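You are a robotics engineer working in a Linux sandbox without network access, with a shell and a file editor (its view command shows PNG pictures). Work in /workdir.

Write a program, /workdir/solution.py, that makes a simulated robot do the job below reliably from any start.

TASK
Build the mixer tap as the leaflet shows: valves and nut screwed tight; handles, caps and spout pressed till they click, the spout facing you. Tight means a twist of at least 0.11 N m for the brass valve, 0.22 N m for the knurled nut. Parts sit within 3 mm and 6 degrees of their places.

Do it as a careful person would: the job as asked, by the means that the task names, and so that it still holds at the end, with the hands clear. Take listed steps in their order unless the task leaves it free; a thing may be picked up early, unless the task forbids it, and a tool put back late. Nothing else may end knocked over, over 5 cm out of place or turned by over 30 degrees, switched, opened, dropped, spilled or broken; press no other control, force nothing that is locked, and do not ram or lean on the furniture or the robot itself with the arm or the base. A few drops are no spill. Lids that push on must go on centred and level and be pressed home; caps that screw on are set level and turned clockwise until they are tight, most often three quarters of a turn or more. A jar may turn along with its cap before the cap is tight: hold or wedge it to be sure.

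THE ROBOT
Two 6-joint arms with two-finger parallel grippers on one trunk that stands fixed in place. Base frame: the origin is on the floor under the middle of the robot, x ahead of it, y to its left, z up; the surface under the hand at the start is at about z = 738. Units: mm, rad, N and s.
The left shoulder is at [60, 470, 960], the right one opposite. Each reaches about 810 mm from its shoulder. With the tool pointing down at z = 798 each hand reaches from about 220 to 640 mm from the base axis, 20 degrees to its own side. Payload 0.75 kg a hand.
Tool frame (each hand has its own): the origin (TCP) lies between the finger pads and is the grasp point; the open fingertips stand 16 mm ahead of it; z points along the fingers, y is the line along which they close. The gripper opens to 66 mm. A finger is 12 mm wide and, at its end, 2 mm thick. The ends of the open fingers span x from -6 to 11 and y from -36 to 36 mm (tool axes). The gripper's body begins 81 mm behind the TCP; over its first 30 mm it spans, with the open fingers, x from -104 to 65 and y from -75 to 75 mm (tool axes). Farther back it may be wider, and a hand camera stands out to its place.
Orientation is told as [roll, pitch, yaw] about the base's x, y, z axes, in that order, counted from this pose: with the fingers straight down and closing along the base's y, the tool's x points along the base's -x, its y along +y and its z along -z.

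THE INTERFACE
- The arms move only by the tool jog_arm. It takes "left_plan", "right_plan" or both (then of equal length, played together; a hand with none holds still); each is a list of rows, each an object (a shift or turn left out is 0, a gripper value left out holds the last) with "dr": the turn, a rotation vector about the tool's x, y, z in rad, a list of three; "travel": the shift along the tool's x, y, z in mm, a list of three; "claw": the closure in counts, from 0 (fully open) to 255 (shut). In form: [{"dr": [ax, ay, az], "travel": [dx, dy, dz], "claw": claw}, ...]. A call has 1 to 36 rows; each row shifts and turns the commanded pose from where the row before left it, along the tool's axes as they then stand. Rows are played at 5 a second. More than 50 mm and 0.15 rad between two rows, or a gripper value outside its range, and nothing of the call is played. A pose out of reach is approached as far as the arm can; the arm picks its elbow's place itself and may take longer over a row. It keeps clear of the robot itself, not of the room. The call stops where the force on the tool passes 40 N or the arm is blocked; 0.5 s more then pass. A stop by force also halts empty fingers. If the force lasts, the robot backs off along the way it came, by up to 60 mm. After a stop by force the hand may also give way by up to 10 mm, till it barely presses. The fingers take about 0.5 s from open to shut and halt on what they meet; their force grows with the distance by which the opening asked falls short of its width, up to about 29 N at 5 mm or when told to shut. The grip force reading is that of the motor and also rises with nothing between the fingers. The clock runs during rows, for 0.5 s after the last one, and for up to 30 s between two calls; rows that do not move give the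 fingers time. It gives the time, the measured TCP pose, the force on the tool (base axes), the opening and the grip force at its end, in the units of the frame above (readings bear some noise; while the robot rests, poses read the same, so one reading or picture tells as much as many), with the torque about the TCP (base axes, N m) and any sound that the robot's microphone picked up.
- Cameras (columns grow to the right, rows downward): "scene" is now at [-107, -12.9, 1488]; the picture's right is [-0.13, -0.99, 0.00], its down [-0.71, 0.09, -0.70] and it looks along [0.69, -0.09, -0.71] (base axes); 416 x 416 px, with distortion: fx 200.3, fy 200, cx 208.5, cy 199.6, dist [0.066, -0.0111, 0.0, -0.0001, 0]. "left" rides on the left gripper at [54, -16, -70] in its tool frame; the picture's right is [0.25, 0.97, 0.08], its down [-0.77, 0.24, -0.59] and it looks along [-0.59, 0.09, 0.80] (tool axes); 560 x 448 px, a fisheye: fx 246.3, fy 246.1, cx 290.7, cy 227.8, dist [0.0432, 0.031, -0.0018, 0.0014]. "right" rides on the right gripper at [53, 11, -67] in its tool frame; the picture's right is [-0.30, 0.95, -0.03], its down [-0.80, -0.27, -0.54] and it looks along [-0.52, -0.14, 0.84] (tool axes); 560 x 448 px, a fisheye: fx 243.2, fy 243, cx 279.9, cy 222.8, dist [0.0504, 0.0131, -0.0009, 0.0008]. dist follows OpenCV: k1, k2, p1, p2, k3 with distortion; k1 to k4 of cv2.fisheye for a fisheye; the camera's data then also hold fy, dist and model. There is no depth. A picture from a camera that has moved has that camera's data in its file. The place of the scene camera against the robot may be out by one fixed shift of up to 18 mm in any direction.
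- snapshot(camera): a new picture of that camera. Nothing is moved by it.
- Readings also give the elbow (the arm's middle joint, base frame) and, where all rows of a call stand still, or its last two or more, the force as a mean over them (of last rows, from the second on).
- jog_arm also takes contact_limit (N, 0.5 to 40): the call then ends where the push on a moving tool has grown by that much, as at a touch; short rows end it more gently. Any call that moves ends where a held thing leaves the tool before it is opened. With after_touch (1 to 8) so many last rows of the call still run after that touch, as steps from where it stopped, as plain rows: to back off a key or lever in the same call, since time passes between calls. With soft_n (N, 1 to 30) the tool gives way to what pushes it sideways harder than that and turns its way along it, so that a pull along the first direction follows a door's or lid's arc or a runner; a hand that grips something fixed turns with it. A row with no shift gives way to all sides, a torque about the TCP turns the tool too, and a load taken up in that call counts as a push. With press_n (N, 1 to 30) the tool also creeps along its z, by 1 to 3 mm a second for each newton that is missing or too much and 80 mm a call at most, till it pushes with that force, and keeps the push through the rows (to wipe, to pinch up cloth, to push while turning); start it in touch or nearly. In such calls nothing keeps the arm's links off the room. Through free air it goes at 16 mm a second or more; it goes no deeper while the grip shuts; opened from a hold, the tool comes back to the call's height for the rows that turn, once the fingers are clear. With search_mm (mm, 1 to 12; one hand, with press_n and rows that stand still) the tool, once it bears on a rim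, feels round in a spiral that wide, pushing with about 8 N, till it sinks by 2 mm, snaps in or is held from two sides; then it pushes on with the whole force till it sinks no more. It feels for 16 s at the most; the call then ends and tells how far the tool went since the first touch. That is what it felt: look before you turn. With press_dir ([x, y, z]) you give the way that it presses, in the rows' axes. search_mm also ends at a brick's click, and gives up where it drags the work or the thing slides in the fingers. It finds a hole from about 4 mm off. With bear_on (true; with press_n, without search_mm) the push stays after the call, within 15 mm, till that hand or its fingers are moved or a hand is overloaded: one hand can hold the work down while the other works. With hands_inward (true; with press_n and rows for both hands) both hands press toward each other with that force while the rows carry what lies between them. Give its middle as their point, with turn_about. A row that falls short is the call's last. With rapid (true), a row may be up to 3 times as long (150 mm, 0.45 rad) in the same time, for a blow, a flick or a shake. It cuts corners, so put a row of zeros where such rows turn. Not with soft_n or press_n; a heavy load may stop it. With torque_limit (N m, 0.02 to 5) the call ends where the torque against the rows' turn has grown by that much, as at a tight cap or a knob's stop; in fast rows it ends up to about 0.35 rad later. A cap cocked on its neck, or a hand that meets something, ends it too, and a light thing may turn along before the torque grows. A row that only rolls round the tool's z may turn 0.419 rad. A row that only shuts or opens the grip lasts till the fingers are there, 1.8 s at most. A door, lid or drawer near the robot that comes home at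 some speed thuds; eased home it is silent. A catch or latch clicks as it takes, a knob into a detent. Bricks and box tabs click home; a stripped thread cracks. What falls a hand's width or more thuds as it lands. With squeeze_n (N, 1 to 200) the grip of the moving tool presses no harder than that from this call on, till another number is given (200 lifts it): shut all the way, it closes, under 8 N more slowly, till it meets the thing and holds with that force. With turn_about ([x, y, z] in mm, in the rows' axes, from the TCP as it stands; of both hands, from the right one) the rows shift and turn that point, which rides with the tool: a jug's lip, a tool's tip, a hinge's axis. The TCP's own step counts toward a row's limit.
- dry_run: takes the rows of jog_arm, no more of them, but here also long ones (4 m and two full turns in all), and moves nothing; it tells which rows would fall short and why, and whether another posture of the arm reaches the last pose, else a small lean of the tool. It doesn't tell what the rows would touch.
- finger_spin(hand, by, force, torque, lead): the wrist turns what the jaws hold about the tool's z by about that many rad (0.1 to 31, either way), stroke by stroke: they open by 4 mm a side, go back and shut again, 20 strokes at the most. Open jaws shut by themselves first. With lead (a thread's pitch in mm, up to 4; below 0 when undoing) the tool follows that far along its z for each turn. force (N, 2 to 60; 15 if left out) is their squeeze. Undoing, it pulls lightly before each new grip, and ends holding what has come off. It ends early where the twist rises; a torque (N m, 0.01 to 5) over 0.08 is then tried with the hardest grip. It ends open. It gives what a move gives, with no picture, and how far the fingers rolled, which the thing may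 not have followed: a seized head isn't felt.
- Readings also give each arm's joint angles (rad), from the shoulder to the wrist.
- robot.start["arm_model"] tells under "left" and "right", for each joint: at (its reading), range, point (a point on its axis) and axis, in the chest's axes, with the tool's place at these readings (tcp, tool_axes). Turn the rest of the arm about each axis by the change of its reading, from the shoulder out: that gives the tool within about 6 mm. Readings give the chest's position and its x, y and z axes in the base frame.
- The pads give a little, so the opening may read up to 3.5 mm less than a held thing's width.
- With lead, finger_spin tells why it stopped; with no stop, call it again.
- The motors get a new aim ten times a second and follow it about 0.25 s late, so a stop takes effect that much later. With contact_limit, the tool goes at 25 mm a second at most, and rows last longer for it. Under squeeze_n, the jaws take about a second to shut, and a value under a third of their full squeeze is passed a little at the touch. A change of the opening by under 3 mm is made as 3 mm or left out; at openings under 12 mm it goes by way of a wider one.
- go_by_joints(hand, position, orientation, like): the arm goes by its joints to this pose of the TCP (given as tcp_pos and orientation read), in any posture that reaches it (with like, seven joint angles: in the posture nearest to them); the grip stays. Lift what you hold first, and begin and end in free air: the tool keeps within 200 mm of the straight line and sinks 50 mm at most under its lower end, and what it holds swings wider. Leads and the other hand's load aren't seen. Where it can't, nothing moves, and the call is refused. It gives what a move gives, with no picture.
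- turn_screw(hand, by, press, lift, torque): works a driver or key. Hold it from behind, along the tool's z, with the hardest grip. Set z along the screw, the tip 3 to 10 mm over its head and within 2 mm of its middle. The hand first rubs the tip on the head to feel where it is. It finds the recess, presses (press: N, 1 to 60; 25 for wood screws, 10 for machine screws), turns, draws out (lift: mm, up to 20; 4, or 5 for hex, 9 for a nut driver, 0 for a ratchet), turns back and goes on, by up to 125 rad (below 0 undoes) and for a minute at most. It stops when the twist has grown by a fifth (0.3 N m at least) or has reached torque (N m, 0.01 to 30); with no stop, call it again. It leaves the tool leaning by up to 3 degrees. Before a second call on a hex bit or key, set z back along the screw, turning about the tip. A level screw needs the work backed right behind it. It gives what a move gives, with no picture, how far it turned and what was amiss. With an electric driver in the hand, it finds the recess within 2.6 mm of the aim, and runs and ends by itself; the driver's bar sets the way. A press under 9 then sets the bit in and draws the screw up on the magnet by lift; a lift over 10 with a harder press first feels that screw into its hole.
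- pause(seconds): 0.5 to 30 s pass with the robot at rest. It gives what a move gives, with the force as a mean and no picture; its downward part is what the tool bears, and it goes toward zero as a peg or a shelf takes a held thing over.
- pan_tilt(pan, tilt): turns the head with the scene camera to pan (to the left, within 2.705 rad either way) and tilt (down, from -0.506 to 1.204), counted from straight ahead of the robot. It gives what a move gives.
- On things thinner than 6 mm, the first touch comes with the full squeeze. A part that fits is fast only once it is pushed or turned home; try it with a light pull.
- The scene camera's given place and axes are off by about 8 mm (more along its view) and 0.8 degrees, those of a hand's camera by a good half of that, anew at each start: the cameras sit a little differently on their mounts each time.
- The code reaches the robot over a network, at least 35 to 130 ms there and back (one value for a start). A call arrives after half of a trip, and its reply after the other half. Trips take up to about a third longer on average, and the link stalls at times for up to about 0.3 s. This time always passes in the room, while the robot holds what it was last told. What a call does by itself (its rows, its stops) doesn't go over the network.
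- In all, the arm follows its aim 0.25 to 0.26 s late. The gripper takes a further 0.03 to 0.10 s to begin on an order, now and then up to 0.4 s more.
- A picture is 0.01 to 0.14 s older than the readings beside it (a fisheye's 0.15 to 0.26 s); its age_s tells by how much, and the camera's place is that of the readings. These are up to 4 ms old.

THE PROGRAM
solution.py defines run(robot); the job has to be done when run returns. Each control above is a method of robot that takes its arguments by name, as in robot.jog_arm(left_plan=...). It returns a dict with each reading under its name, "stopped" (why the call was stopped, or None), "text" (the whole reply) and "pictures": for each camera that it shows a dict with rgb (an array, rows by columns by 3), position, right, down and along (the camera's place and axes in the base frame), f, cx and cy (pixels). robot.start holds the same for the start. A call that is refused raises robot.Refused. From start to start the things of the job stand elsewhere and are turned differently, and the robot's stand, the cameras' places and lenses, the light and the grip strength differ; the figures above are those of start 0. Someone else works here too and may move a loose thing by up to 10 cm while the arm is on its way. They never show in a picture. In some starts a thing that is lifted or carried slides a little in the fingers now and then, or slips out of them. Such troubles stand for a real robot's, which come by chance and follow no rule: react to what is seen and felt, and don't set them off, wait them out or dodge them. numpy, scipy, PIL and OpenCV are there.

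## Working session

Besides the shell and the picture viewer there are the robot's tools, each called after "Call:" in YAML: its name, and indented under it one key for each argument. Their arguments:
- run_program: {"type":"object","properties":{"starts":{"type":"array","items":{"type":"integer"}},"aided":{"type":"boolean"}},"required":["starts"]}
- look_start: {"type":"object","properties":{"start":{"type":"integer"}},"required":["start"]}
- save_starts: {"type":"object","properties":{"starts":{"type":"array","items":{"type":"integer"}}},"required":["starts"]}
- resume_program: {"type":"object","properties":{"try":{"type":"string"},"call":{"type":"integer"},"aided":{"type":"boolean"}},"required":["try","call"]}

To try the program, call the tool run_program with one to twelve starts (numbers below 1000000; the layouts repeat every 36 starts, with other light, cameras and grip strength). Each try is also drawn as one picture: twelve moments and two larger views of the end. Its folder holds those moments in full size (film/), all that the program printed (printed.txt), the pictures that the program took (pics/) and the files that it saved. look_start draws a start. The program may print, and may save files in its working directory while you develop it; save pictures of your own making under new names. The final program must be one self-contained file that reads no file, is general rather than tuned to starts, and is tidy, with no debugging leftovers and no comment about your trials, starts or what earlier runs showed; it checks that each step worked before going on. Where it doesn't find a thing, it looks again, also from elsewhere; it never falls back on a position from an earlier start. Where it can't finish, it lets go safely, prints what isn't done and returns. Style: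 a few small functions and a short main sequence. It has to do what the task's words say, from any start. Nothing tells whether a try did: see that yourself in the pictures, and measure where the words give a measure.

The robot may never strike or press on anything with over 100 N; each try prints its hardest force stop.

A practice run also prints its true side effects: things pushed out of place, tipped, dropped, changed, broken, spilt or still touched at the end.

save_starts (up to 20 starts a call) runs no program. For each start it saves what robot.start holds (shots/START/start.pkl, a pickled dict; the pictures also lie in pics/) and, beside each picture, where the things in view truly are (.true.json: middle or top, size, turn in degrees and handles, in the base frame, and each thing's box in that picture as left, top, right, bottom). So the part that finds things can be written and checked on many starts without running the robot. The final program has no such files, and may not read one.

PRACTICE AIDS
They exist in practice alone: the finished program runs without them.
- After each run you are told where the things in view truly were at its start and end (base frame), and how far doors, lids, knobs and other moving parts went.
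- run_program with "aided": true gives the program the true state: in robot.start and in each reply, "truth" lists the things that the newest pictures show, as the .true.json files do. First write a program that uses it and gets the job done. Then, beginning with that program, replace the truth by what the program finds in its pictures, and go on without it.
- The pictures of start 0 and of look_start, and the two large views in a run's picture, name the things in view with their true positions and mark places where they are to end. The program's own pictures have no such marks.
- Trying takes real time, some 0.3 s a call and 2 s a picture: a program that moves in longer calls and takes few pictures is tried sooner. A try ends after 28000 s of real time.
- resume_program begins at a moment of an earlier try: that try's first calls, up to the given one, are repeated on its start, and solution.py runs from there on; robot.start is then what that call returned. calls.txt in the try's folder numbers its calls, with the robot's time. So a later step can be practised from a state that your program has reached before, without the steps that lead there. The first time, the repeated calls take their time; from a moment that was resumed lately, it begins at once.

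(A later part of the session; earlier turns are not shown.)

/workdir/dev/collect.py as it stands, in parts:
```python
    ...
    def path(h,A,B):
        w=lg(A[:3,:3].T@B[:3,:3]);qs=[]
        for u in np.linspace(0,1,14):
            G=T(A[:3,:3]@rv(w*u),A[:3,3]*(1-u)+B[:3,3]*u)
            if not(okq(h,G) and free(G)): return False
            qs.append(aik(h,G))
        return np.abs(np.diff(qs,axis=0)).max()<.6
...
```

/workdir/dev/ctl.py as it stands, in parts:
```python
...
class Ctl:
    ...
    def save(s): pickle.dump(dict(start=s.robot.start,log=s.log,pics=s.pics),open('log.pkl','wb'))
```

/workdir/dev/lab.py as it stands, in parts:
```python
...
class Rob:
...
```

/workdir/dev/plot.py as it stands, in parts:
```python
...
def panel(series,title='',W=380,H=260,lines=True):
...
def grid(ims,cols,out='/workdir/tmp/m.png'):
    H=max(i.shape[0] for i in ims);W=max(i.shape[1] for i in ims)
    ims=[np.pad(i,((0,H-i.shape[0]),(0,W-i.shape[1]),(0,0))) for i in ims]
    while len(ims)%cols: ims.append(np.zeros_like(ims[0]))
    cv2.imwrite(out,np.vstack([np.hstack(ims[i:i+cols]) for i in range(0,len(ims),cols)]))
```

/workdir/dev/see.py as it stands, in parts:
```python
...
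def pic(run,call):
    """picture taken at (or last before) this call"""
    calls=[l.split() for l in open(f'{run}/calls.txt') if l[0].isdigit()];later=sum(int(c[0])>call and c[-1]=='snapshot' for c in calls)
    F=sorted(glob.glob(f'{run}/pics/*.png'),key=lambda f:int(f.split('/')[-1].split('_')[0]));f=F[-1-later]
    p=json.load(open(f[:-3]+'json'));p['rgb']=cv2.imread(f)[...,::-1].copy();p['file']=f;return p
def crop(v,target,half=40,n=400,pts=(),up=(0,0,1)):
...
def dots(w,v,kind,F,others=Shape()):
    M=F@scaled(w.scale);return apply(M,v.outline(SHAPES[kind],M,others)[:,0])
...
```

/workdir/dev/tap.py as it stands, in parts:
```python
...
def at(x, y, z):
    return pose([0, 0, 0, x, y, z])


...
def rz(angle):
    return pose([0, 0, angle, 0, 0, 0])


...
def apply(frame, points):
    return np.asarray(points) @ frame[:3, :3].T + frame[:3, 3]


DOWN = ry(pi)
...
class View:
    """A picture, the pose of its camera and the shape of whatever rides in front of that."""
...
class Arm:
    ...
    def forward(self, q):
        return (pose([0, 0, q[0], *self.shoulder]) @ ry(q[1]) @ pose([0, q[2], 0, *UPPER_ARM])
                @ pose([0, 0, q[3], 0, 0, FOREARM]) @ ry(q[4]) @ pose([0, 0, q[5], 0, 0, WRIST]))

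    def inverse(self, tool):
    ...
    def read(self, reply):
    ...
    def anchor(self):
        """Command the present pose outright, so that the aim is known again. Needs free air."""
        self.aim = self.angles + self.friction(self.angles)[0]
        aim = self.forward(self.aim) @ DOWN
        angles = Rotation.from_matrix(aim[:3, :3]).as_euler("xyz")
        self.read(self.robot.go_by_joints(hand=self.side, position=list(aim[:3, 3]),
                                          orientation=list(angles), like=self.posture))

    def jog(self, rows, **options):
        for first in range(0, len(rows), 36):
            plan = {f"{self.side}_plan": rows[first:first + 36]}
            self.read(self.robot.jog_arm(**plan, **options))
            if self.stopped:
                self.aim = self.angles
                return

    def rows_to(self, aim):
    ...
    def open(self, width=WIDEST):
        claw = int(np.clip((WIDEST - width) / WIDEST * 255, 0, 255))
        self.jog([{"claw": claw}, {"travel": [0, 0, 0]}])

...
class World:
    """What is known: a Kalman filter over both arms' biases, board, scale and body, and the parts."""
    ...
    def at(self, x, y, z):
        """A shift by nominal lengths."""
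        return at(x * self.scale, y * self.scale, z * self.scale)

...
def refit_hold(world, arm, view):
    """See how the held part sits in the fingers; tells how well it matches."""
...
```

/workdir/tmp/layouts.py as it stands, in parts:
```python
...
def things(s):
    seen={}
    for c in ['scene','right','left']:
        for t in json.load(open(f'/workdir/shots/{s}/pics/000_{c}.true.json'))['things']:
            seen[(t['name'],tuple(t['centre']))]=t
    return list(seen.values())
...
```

View /workdir/runs/018_start7/film.png

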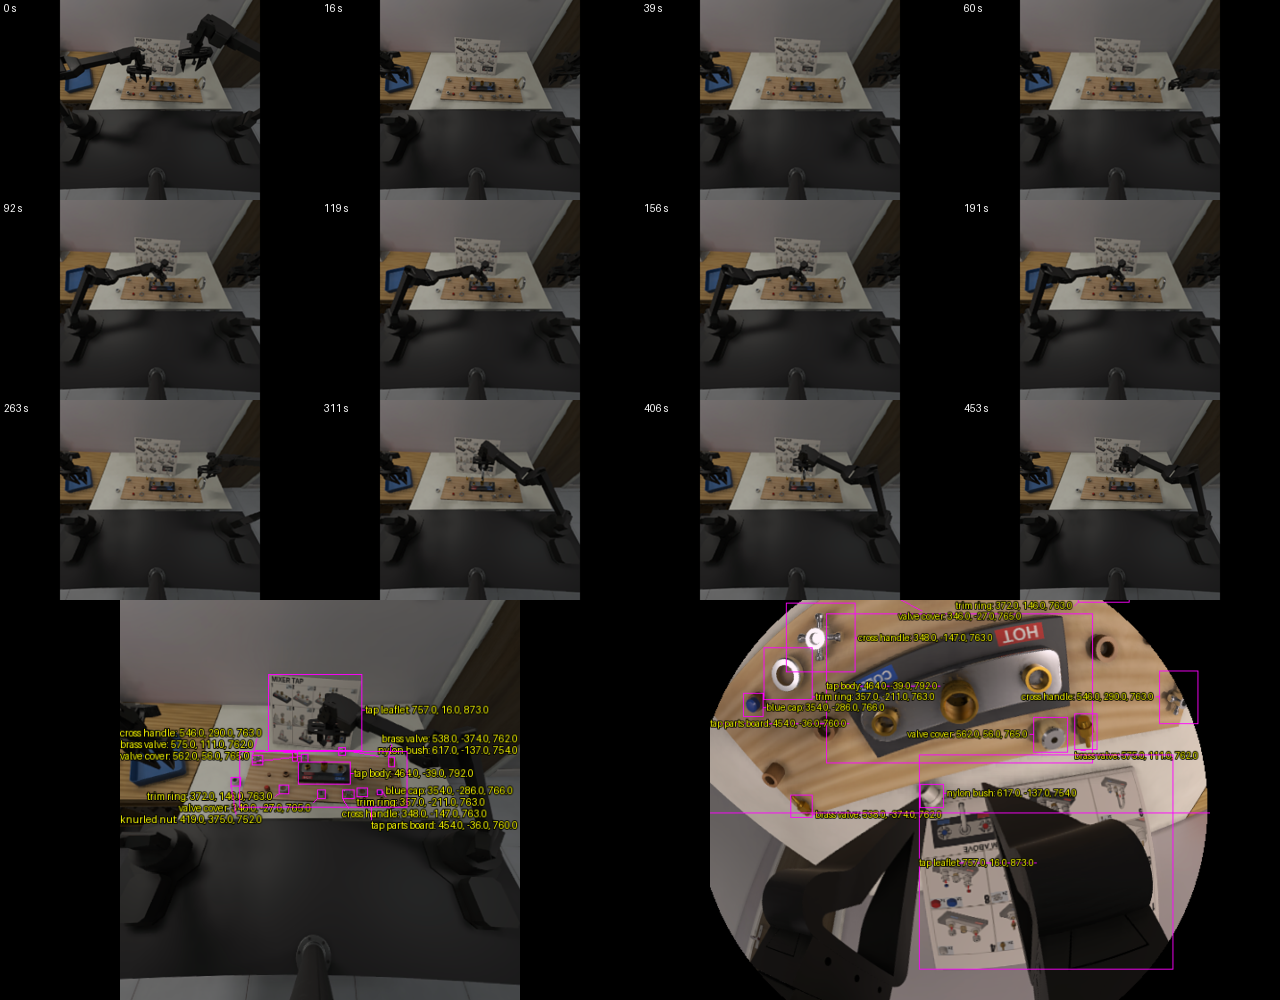

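```bash
cd /workdir
cat > solution.py <<'EOF'
import sys;sys.path.insert(0,'/workdir/dev')
from lab import *
def run(robot):
    w=World(Rob(robot));arm=w.arms[0];L=[];Z={'travel':[0,0,0]};arm.anchor()
    def go(M):
        r=w.robot.go_by_joints(hand='left',position=list(M[:3,3]),orientation=list(Rotation.from_matrix((M@DOWN)[:3,:3]).as_euler('xyz')),like=arm.posture);arm.read(r);arm.aim=arm.inverse(M)
    q=arm.inverse(at(330,250,930)@DOWN);d=np.array([-1,1,-1.2,.5,.7,1])/450
    for tag,(mode,step) in enumerate([(0,.4),(0,1.5),(0,4),(1,.4),(1,1.5),(1,4),(2,1.5),(3,1.5)]):
        go(arm.forward(q-50*d));go(arm.forward(q))
        for i in range(1,31):
            if mode==1: go(arm.forward(q+i*step*d));arm.read(w.robot.pause(seconds=.5))
            elif mode==0: arm.jog(arm.rows_to(q+i*step*d)+[Z,Z])
            elif mode==2: arm.jog(arm.rows_to(q+i*step*d)+[Z,Z],contact_limit=30)
            else: arm.jog(arm.rows_to(q+i*step*d));arm.read(w.robot.pause(seconds=.5))
            L.append(np.r_[tag,arm.aim,arm.angles,arm.force,Rob.last['left_wrist_torque']])
    np.save('L.npy',L)
EOF
cat dev/plot.py
```

```text
import numpy as np,cv2
COL=[(200,0,0),(0,0,220),(0,150,0),(0,140,220),(160,0,160),(120,120,0),(0,0,0)]
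def panel(series,title='',W=380,H=260,lines=True):
    im=np.full((H,W,3),255,'u1');xs=np.concatenate([np.asarray(s[0],float) for s in series]);ys=np.concatenate([np.asarray(s[1],float) for s in series])
    x0,x1,y0,y1=xs.min(),xs.max()+1e-9,ys.min(),ys.max()+1e-9
    P=lambda x,y:(int(40+(x-x0)/(x1-x0)*(W-50)),int(H-20-(y-y0)/(y1-y0)*(H-40)))
    if y0<0<y1: cv2.line(im,P(x0,0),P(x1,0),(200,200,200))
    if x0<0<x1: cv2.line(im,P(0,y0),P(0,y1),(200,200,200))
    for k,(x,y) in enumerate(series):
        pts=[P(a,b) for a,b in zip(x,y)]
        if lines: cv2.polylines(im,[np.array(pts)],False,COL[k%7],1,cv2.LINE_AA)
        for p in pts: cv2.circle(im,p,2,COL[k%7],-1)
    for t,p in((title,(60,12)),(f'{y1:.3g}',(0,24)),(f'{y0:.3g}',(0,H-20)),(f'{x0:.3g}',(30,H-4)),(f'{x1:.3g}',(W-45,H-4))): cv2.putText(im,t,p,0,.4,(0,0,0),1,cv2.LINE_AA)
    cv2.rectangle(im,(0,0),(W-1,H-1),(180,180,180));return im
def grid(ims,cols,out='/workdir/tmp/m.png'):
    H=max(i.shape[0] for i in ims);W=max(i.shape[1] for i in ims)
    ims=[np.pad(i,((0,H-i.shape[0]),(0,W-i.shape[1]),(0,0))) for i in ims]
    while len(ims)%cols: ims.append(np.zeros_like(ims[0]))
    cv2.imwrite(out,np.vstack([np.hstack(ims[i:i+cols]) for i in range(0,len(ims),cols)]))
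```

Call:
run_program:
  starts: [7]
  aided: true

```text
start 7: the program ran to its end; ended at 393 s after 377 calls; force stops 0; side effects: none; picture: runs/019_start7/film.png
truly, at the start (base frame, mm): tap body middle [463.0, -40.0, 792.0], turned -92.0 degrees; trim ring middle [372.0, 146.0, 763.0], turned -92.0 degrees; valve cover middle [562.0, 56.0, 765.0], turned 143.0 degrees; trim ring middle [357.0, -211.0, 763.0], turned -92.0 degrees; valve cover middle [346.0, -27.0, 765.0], turned 174.0 degrees; nylon bush middle [382.0, 268.0, 765.0], turned 124.0 degrees; brass valve middle [575.0, 111.0, 762.0], turned 102.0 degrees; cross handle middle [546.0, 289.0, 763.0], turned -100.0 degrees; red cap middle [375.0, 221.0, 766.0], turned -92.0 degrees; brass valve middle [538.0, -374.0, 762.0], turned -92.0 degrees; cross handle middle [348.0, -147.0, 763.0], turned 57.0 degrees; blue cap middle [354.0, -286.0, 766.0], turned -92.0 degrees; knurled nut middle [419.0, 375.0, 752.0], turned -107.0 degrees; curved spout middle [411.0, -359.0, 840.0], turned -92.0 degrees; tap parts board middle [454.0, -36.0, 760.0], turned -92.0 degrees
truly, at the end (base frame, mm): tap body middle [463.0, -40.0, 792.0], turned -92.0 degrees; trim ring middle [372.0, 146.0, 763.0], turned -92.0 degrees; valve cover middle [562.0, 56.0, 765.0], turned 143.0 degrees; trim ring middle [357.0, -211.0, 763.0], turned -92.0 degrees; valve cover middle [346.0, -27.0, 765.0], turned 174.0 degrees; nylon bush middle [382.0, 268.0, 765.0], turned 124.0 degrees; brass valve middle [575.0, 111.0, 762.0], turned 102.0 degrees; cross handle middle [546.0, 289.0, 763.0], turned -100.0 degrees; red cap middle [375.0, 221.0, 766.0], turned -92.0 degrees; brass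 valve middle [538.0, -374.0, 762.0], turned -92.0 degrees; cross handle middle [348.0, -147.0, 763.0], turned 57.0 degrees; blue cap middle [354.0, -286.0, 766.0], turned -92.0 degrees; knurled nut middle [419.0, 375.0, 752.0], turned -107.0 degrees; curved spout middle [411.0, -359.0, 840.0], turned -92.0 degrees; tap parts board middle [454.0, -36.0, 760.0], turned -92.0 degrees
```

```bash
cd /workdir && cat > tmp/r2.py <<'EOF'
import sys;sys.path.insert(0,'/workdir/dev')
from see import *
L=np.load('runs/019_start7/L.npy');n,w=pickle.load(open('runs/009_start25/state_survey.pkl','rb'));a=w.arms[0];ims=[]
for t,name in enumerate(['jog .4','jog 1.5','jog 4','joints .4','joints 1.5','joints 4','contact 1.5','jog+pause 1.5']):
    l=L[L[:,0]==t];E=(l[:,7:13]-l[:,1:7])*1000;C=np.array([rz(-x[7])[:3,:3]@(a.forward(x[7:13])-a.forward(x[1:7]))[:3,3] for x in l]);i=np.arange(len(l))
    ims+=[panel([(i,E[:,j]) for j in range(6)],name+' joints'),panel([(i,C[:,j]-C[8:,j].mean()) for j in range(3)],name+' r,t,z')]
    print(name,np.diff(C[8:],axis=0).std(0),C[8:].std(0),E[8:].mean(0))
grid(ims,4)
EOF
python tmp/r2.py
```

```text
jog .4 [0.3  0.36 0.19] [0.31 0.4  0.27] [ 5.18  0.29 13.59 -3.94 -1.1   1.74]
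jog 1.5 [0.78 0.71 0.32] [0.78 0.67 0.39] [ 3.29  4.15 12.99 -2.87 -3.07 -1.15]
jog 4 [0.53 0.5  0.58] [0.37 0.51 0.49] [ 2.14  2.95 15.02 -2.04 -5.86 -2.36]
joints .4 [0.33 0.45 0.2 ] [0.31 0.47 0.2 ] [ 3.34  1.99 13.48 -2.05 -1.75 -0.8 ]
joints 1.5 [0.58 0.7  0.34] [0.37 0.43 0.28] [ 3.5   2.31 13.35 -3.13 -3.29 -1.46]
joints 4 [0.35 0.3  0.28] [0.27 0.24 0.26] [ 2.78  3.66 12.31 -3.33 -2.28 -1.33]
contact 1.5 [0.54 0.52 0.53] [0.47 0.42 0.6 ] [ 3.07  1.74 15.31 -2.   -4.37 -1.7 ]
jog+pause 1.5 [0.59 0.56 0.45] [0.46 0.54 0.56] [ 3.31  4.81 12.76 -1.42 -4.77 -2.04]
```

View /workdir/tmp/m.png

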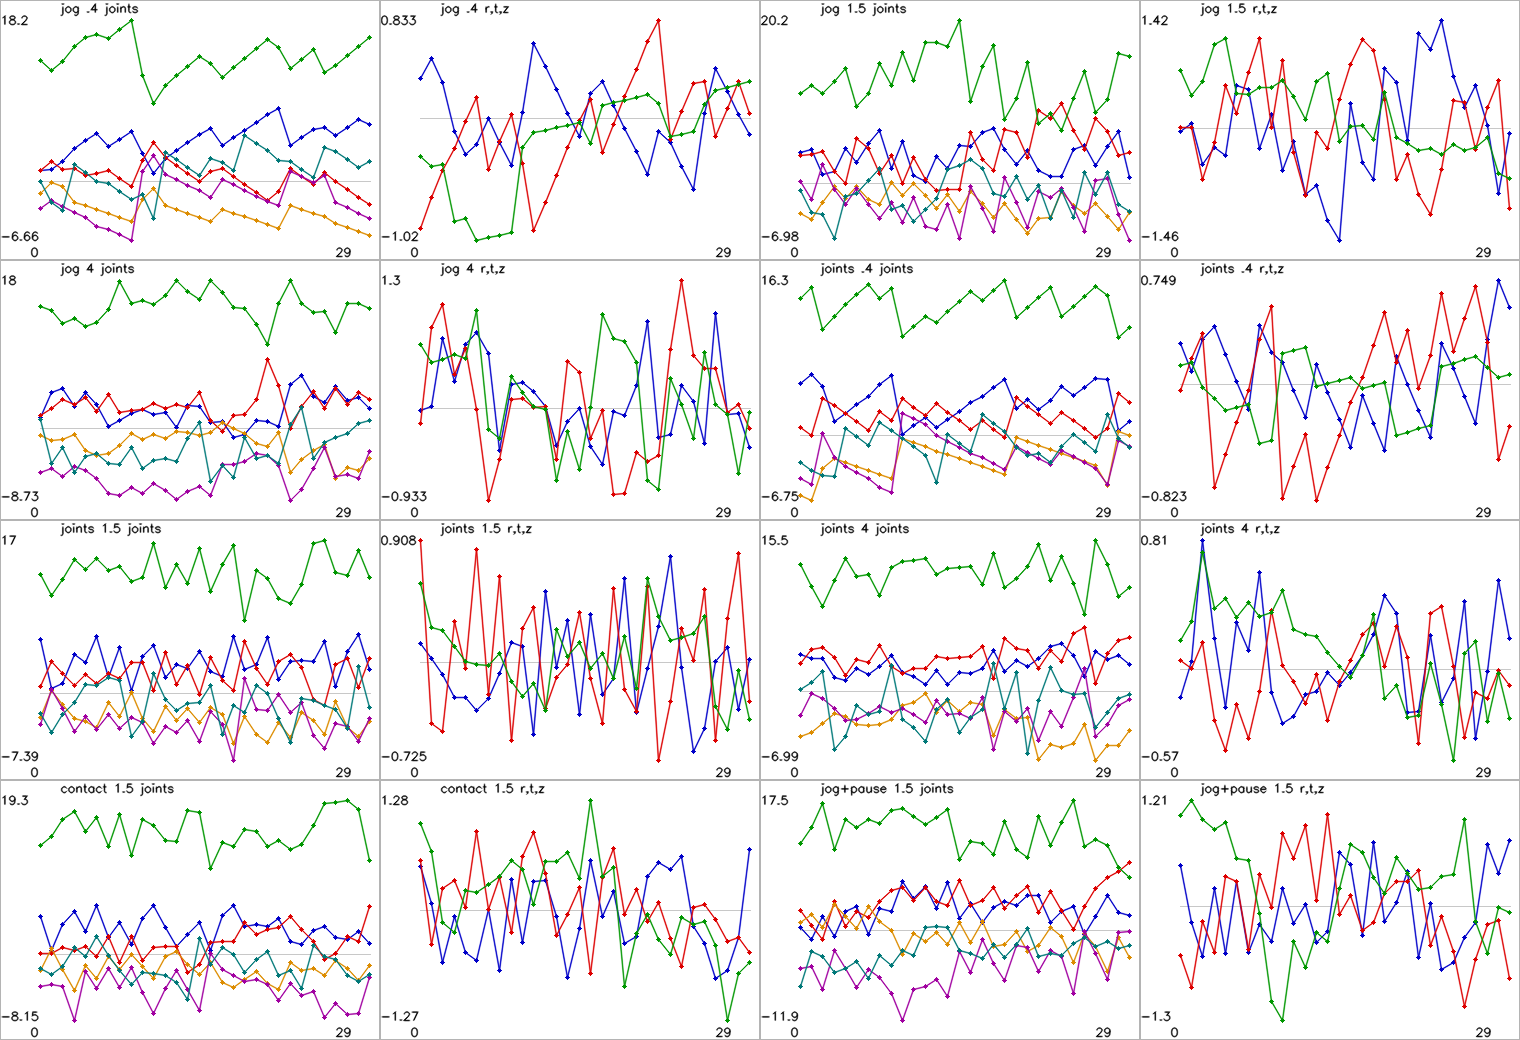

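```bash
cd /workdir
cat > tmp/h1.py <<'EOF'
import sys;sys.path.insert(0,'/workdir/dev')
from see import *
ims=[]
for run,tag in (('018_start25','valve'),('018_start25','spout'),('018_start7','spout')):
    run='runs/'+run;n,w=pickle.load(open(f'{run}/state_{tag}.pkl','rb'));p=pic(run,n+2);a=[a for a in w.arms if a.held][0];v=View(p);v.frame=a.mount
    print(refit_hold(w,a,v));D=dots(w,v,tag,a.hold)
    im=p['rgb'][...,::-1].copy();ims.append(im)
    c=apply(a.hold,(0,0,25) if tag=='valve' else (0,-20,90));h=40 if tag=='valve' else 110
    ims+=[crop(v,c,h,448,up=(0,0,1)),crop(v,c,h,448,[D],up=(0,0,1))]
grid(ims,3)
EOF
python tmp/h1.py
```

```text
0.5808781397465443
0.45777111974505874
0.48587093097867584
```

View /workdir/tmp/m.png

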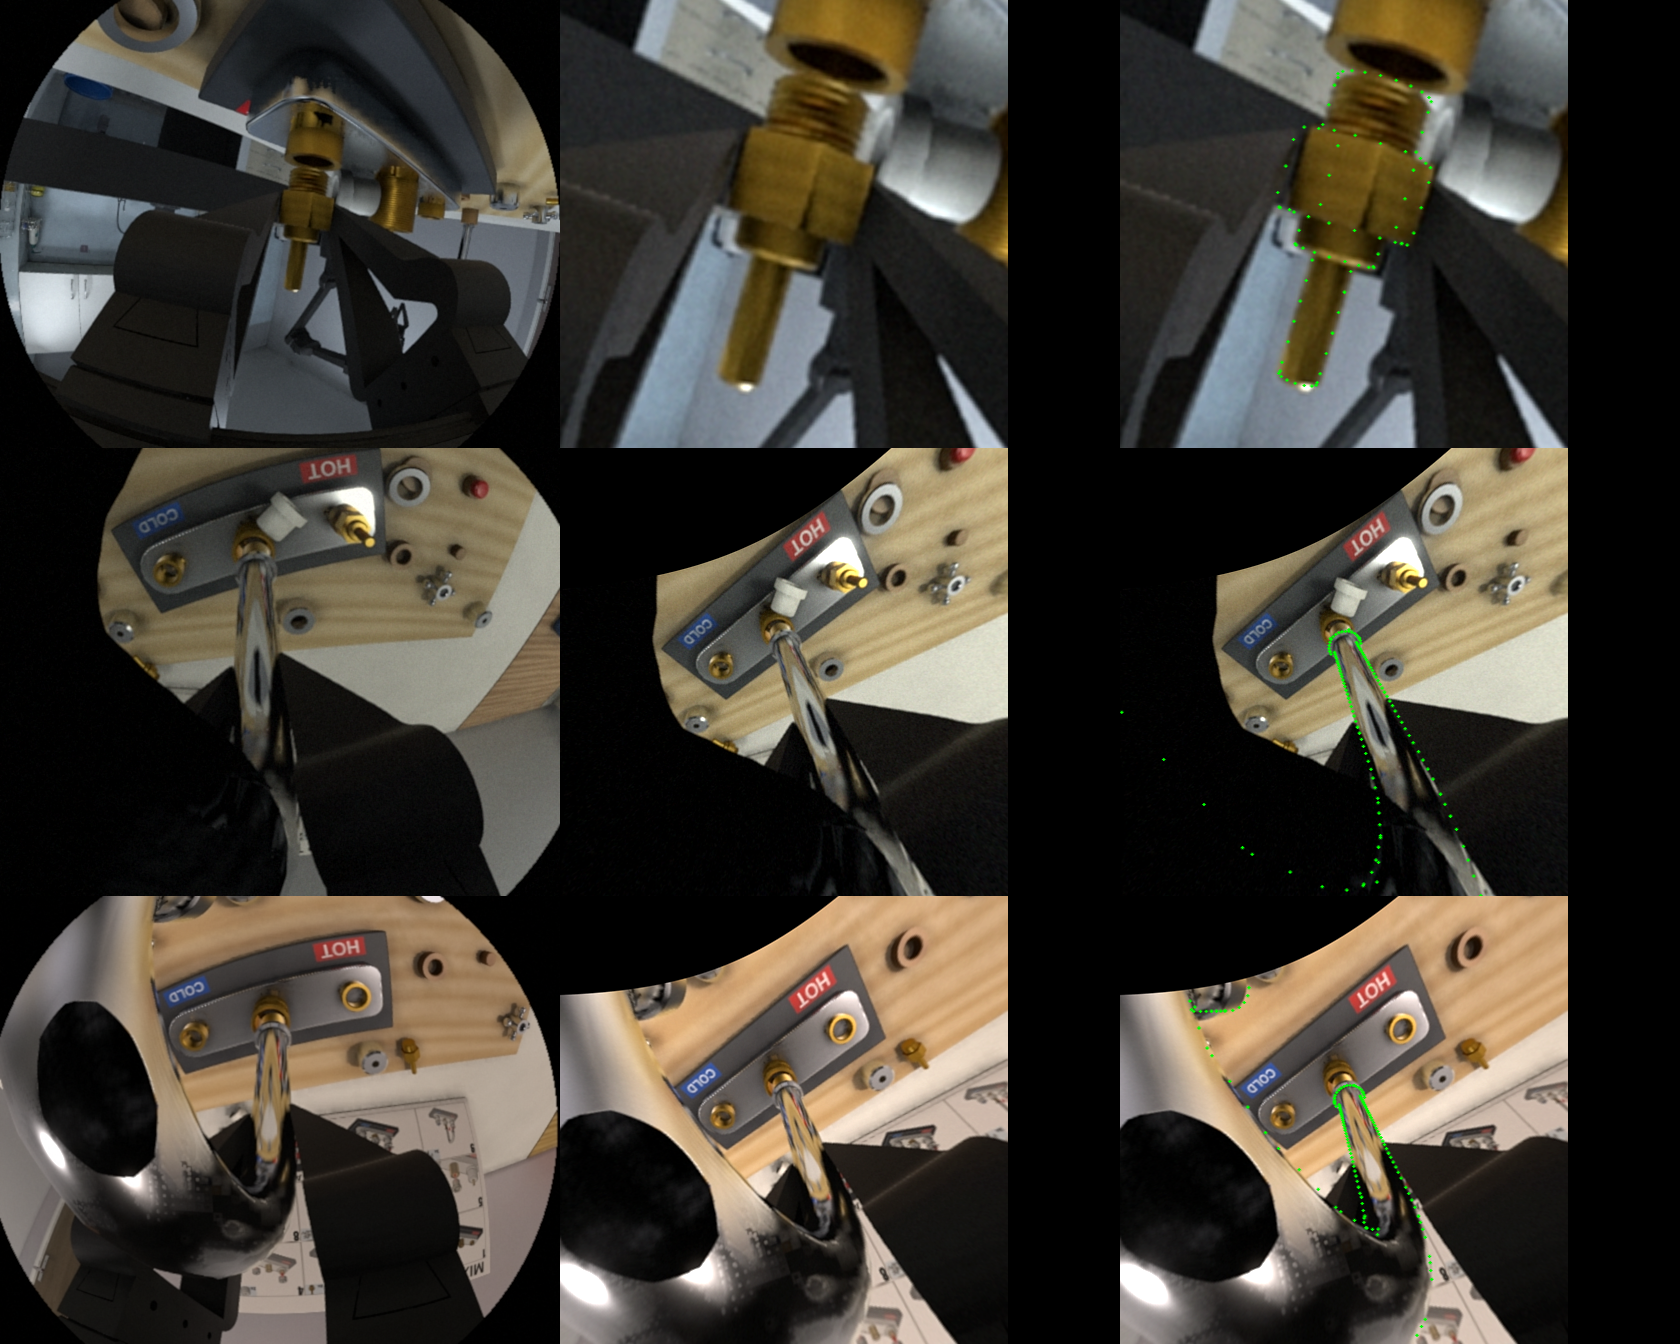

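```bash
cd /workdir
cat > tmp/walk.py <<'EOF'
import sys,time;sys.path.insert(0,'/workdir/tmp')
from layouts import *
from numpy import pi
STEP=np.radians(6)
def plan(c,u,B,U,s,parts,face=True,far=555):
    fix=np.array([(-190+0j,17),(190,17),(-190-95j,23),(190-95j,23),(-270-95j,14),(270-95j,14),(-275-10j,9)]);F=B+U*s*fix[:,0];FR=fix[:,1].real
    Pp=np.array([p for p,r in parts]);PR=np.array([r for p,r in parts]);sh=np.array([60+470j,60-470j])
    def gaps(c,u,P,R):
        d=(P-c[...,None])/u[...,None];return np.hypot((abs(d.real)-130*s).clip(0),(abs(d.imag)-55*s).clip(0))-R
    def over(c,u): return abs(((c-B)/U).imag)+s*(130*abs((u/U).imag)+55*abs((u/U).real)-150)
    def reach(p): return abs(p[...,None]-sh).min(-1)
    def flaw(c,u):
        r=np.max([reach(c+u*x*s) for x in(-80,0,80)],0)
        return (r-far).clip(0)/3+face*(abs(np.angle(u*1j))-.2).clip(0)*30+(over(c,u)-15).clip(0)/5
    need=np.minimum(10,gaps(np.array(c),np.array(u),F,FR)-.5);most=max(60,over(c,u)+15)
    C,Uu,M,H=np.array([c]),np.array([u]),np.zeros((1,len(Pp)),bool),np.zeros((1,0,2));best=(flaw(C,Uu)[0],H[0],M[0],c,u);seen=np.zeros(0)
    for depth in range(1,14):
        if depth>=best[0] or not len(C): break
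        out=[]
        for e in(-1,1):
            for d in(-1,1):
                a=d*STEP*np.arange(1,10);u2=Uu[:,None]*np.exp(1j*a);c2=C[:,None]+e*130*(u2-Uu[:,None])
                ok=(gaps(c2,u2,F,FR)>need).all(2)&(over(c2,u2)<most)&(np.min([reach(c2+u2*(e*80+t)) for t in(-140,0,140)],0)<585)
                i,k=np.nonzero(np.logical_and.accumulate(ok,1));m=np.logical_or.accumulate(gaps(c2,u2,Pp,PR)<3,1)
                out.append((c2[i,k],u2[i,k],M[i]|m[i,k],np.concatenate([H[i],np.c_[0*k+e,a[k]][:,None]],1)))
        C,Uu,M,H=map(np.concatenate,zip(*out));cost=depth+2.5*M.sum(1)+abs(H[...,1]).sum(1)*.3
        key=((np.round(C.real/10)*200+np.round(C.imag/10))*100+np.round(np.angle(Uu/u)/STEP))*10+M.sum(1)
        o=np.argsort(cost);o=o[np.unique(key[o],return_index=True)[1]];o=o[~np.isin(key[o],seen)&(cost[o]<best[0])];seen=np.r_[seen,key[o]]
        C,Uu,M,H=C[o],Uu[o],M[o],H[o];t=cost[o]+flaw(C,Uu)
        if len(t) and t.min()<best[0]: j=t.argmin();best=(t[j],H[j],M[j],C[j],Uu[j])
    c,u=best[3:];return best,np.max([reach(np.array(c+u*x*s)) for x in(-80,0,80)])
for st in range(36):
    T=things(st);z=lambda t:complex(*t['centre'][:2]);y=lambda t:np.exp(1j*np.radians(t['yaw']))
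    b=[t for t in T if t['name']=='tap parts board'][0];o=[t for t in T if t['name']=='tap body'][0];s=b['size'][0]/780;parts=[];hs=[]
    for t in T:
        if t['name'] in('valve cover','cross handle','nylon bush','knurled nut'): parts.append((z(t),t['size'][0]/2))
        if t['name']=='cross handle': hs.append(parts[-1])
        if t['name']=='brass valve': parts.append((z(t),24))
    t0=time.time();A,r=plan(z(o),y(o),z(b),y(b),s,parts);dt=time.time()-t0;B1,r1=plan(z(o),y(o),z(b),y(b),s,parts,False);B2,r2=plan(*B1[3:],z(b),y(b),s,hs)
    print(st,o['yaw'],'| once: swings',len(A[1]),'parts',A[2].sum(),'r %.0f yaw %.0f %.1fs'%(r,np.angle(A[4],1),dt),'| two:',len(B1[1]),B1[2].sum(),'r %.0f'%r1,'+',len(B2[1]),B2[2].sum(),'r %.0f'%r2)
EOF
export OMP_NUM_THREADS=1 OPENBLAS_NUM_THREADS=1; python tmp/walk.py
```

```text
0 -107.0 | once: swings 1 parts 1 r 557 yaw -83 0.0s | two: 1 1 r 557 + 0 0 r 557
1 128.0 | once: swings 6 parts 0 r 552 yaw -100 0.1s | two: 1 0 r 551 + 5 0 r 555
2 -140.0 | once: swings 3 parts 1 r 559 yaw -86 0.1s | two: 3 0 r 561 + 5 0 r 558
3 170.0 | once: swings 7 parts 1 r 549 yaw -82 0.1s | two: 4 0 r 502 + 5 0 r 547
4 -84.0 | once: swings 4 parts 0 r 554 yaw -84 0.0s | two: 3 0 r 556 + 1 0 r 537
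5 -84.0 | once: swings 2 parts 1 r 551 yaw -84 0.0s | two: 2 1 r 554 + 0 0 r 554
6 107.0 | once: swings 4 parts 0 r 544 yaw -85 0.0s | two: 1 0 r 555 + 5 0 r 555
7 -92.0 | once: swings 2 parts 0 r 564 yaw -86 0.0s | two: 1 1 r 553 + 2 1 r 554
8 -87.0 | once: swings 2 parts 0 r 546 yaw -81 0.0s | two: 1 0 r 554 + 1 0 r 546
9 110.0 | once: swings 6 parts 0 r 555 yaw -88 0.3s | two: 2 0 r 552 + 5 0 r 543
10 -172.0 | once: swings 3 parts 2 r 542 yaw -94 0.1s | two: 0 0 r 548 + 3 0 r 546
11 -9.0 | once: swings 6 parts 0 r 553 yaw -81 0.2s | two: 2 0 r 559 + 3 0 r 556
12 -121.0 | once: swings 2 parts 0 r 550 yaw -91 0.0s | two: 2 0 r 554 + 0 0 r 554
13 -88.0 | once: swings 0 parts 0 r 510 yaw -88 0.0s | two: 0 0 r 510 + 0 0 r 510
14 6.0 | once: swings 5 parts 0 r 551 yaw -84 0.1s | two: 2 0 r 556 + 4 0 r 544
15 -94.0 | once: swings 0 parts 0 r 519 yaw -94 0.0s | two: 0 0 r 519 + 0 0 r 519
16 180.0 | once: swings 3 parts 1 r 500 yaw -96 0.0s | two: 0 0 r 540 + 3 0 r 507
17 63.0 | once: swings 5 parts 1 r 549 yaw -99 0.2s | two: 2 1 r 547 + 5 1 r 543
18 -97.0 | once: swings 0 parts 0 r 524 yaw -97 0.0s | two: 0 0 r 524 + 0 0 r 524
19 -109.0 | once: swings 4 parts 1 r 553 yaw -85 0.0s | two: 2 1 r 546 + 3 0 r 549
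20 -83.0 | once: swings 4 parts 0 r 551 yaw -95 0.0s | two: 1 1 r 539 + 3 0 r 552
21 -4.0 | once: swings 4 parts 1 r 564 yaw -94 0.2s | two: 4 1 r 564 + 0 0 r 564
22 -175.0 | once: swings 4 parts 1 r 549 yaw -97 0.1s | two: 2 0 r 529 + 3 1 r 549
23 -86.0 | once: swings 0 parts 0 r 552 yaw -86 0.0s | two: 0 0 r 552 + 0 0 r 552
24 -170.0 | once: swings 5 parts 2 r 549 yaw -92 0.1s | two: 2 3 r 554 + 3 0 r 551
25 -83.0 | once: swings 1 parts 0 r 554 yaw -95 0.0s | two: 1 0 r 554 + 0 0 r 554
26 -98.0 | once: swings 1 parts 0 r 552 yaw -80 0.0s | two: 1 0 r 552 + 0 0 r 552
27 -106.0 | once: swings 2 parts 1 r 554 yaw -82 0.0s | two: 1 1 r 550 + 1 0 r 546
28 30.0 | once: swings 3 parts 0 r 549 yaw -78 0.0s | two: 0 0 r 543 + 3 0 r 549
29 -101.0 | once: swings 1 parts 0 r 552 yaw -95 0.0s | two: 1 0 r 552 + 0 0 r 552
30 -169.0 | once: swings 3 parts 2 r 564 yaw -73 0.4s | two: 3 1 r 553 + 6 0 r 567
31 166.0 | once: swings 4 parts 0 r 554 yaw -80 0.0s | two: 1 0 r 556 + 3 0 r 554
32 97.0 | once: swings 7 parts 1 r 555 yaw -89 0.4s | two: 3 1 r 558 + 6 0 r 559
33 5.0 | once: swings 4 parts 1 r 553 yaw -103 0.2s | two: 3 1 r 553 + 4 0 r 554
34 4.0 | once: swings 3 parts 0 r 520 yaw -80 0.0s | two: 2 0 r 518 + 2 0 r 520
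35 176.0 | once: swings 4 parts 0 r 540 yaw -100 0.0s | two: 3 0 r 554 + 4 0 r 535
```

```bash
cd /workdir
cat > tmp/h2.py <<'EOF'
import sys;sys.path.insert(0,'/workdir/dev')
from see import *
F=sorted(glob.glob('runs/009_start26/pics/*.png'),key=lambda f:int(f.split('/')[-1].split('_')[0]));print([f.split('/')[-1] for f in F[:24]])
i=[k for k,f in enumerate(F) if 'scene' in f][-1]
grid([cv2.imread(f) for f in F[i+1:i+13]],3)
EOF
python tmp/h2.py; sed -n 5,9p runs/009_start26/out.txt | cut -c1-400; python - <<'EOF'
import pickle
s=pickle.load(open('/workdir/shots/0/start.pkl','rb'));print([j['range'] for j in s['arm_model']['left']['joints']] if 'joints' in s['arm_model']['left'] else s['arm_model']['left'])
EOF
```

```text
['000_scene.png', '000_left.png', '000_right.png', '005_left.png', '007_left.png', '009_left.png', '014_right.png', '016_right.png', '018_right.png', '019_scene.png', '022_left.png', '024_left.png', '027_left.png', '029_left.png', '032_left.png', '034_left.png', '038_right.png', '041_right.png', '043_right.png', '046_right.png', '048_right.png', '051_right.png', '056_left.png', '059_left.png']
[17] overview True [463.2 -59.2 748.4  -1.6   1.  480.6 -60.5   4.6]
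[41]    >> jog_arm stopped in row 23 (right hand): the force on the tool passed its limit at 50 N (the readings are from after the stop); the commanded pose is now the measured one
[43] survey 12 [np.float64(0.59), np.float64(0.63), np.float64(0.65), np.float64(0.7), np.float64(0.58), np.float64(0.63), np.float64(0.6), np.float64(0.63), np.float64(0.62), np.float64(0.66), np.float64(0.66), np.float64(0.62)] [433.9 -46.8 758.3  -1.6   0.9 448.5 -47.7   4.6]
[43] STATE survey t 66.4
[43] == ring -80 1.35 left
{'at': [0.91926, 0.36408, 0.0, 1.24599, 0.00262, 1.54654, 0.91857], 'range': [[-3.05433, 3.05433], [-1.81514, 1.22173], [0.0, 0.0], [0.03491, 3.10669], [-3.05433, 3.05433], [-1.8326, 2.19911], [-3.05433, 3.05433]], 'point': [[60.0, 470.0, -48.0], [60.0, 470.0, 0.0], [60.0, 470.0, 0.0], [158.5, 340.8, 259.1], [279.7, 181.9, 251.3], [340.3, 102.5, 247.4], [339.1, 103.5, 142.6]], 'axis': [[0.0, 0.0, -1.0], [0.7951, 0.6064, 0.0], [0.0, 0.0, 0.0], [0.7951, 0.6064, 0.0], [-0.606, 0.7945, 0.0393], [0.7951, 0.6065, -0.0026], [0.0111, -0.0103, 0.9999]], 'slides': [False, False, False, False, False, False, False], 'tcp': [338.2, 104.5, 47.6], 'tool_axes': [[-0.9999, -0.0002, 0.0103], [-0.0001, 0.9999, 0.0103], [-0.0103, 0.0103, -0.9999]]}
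```

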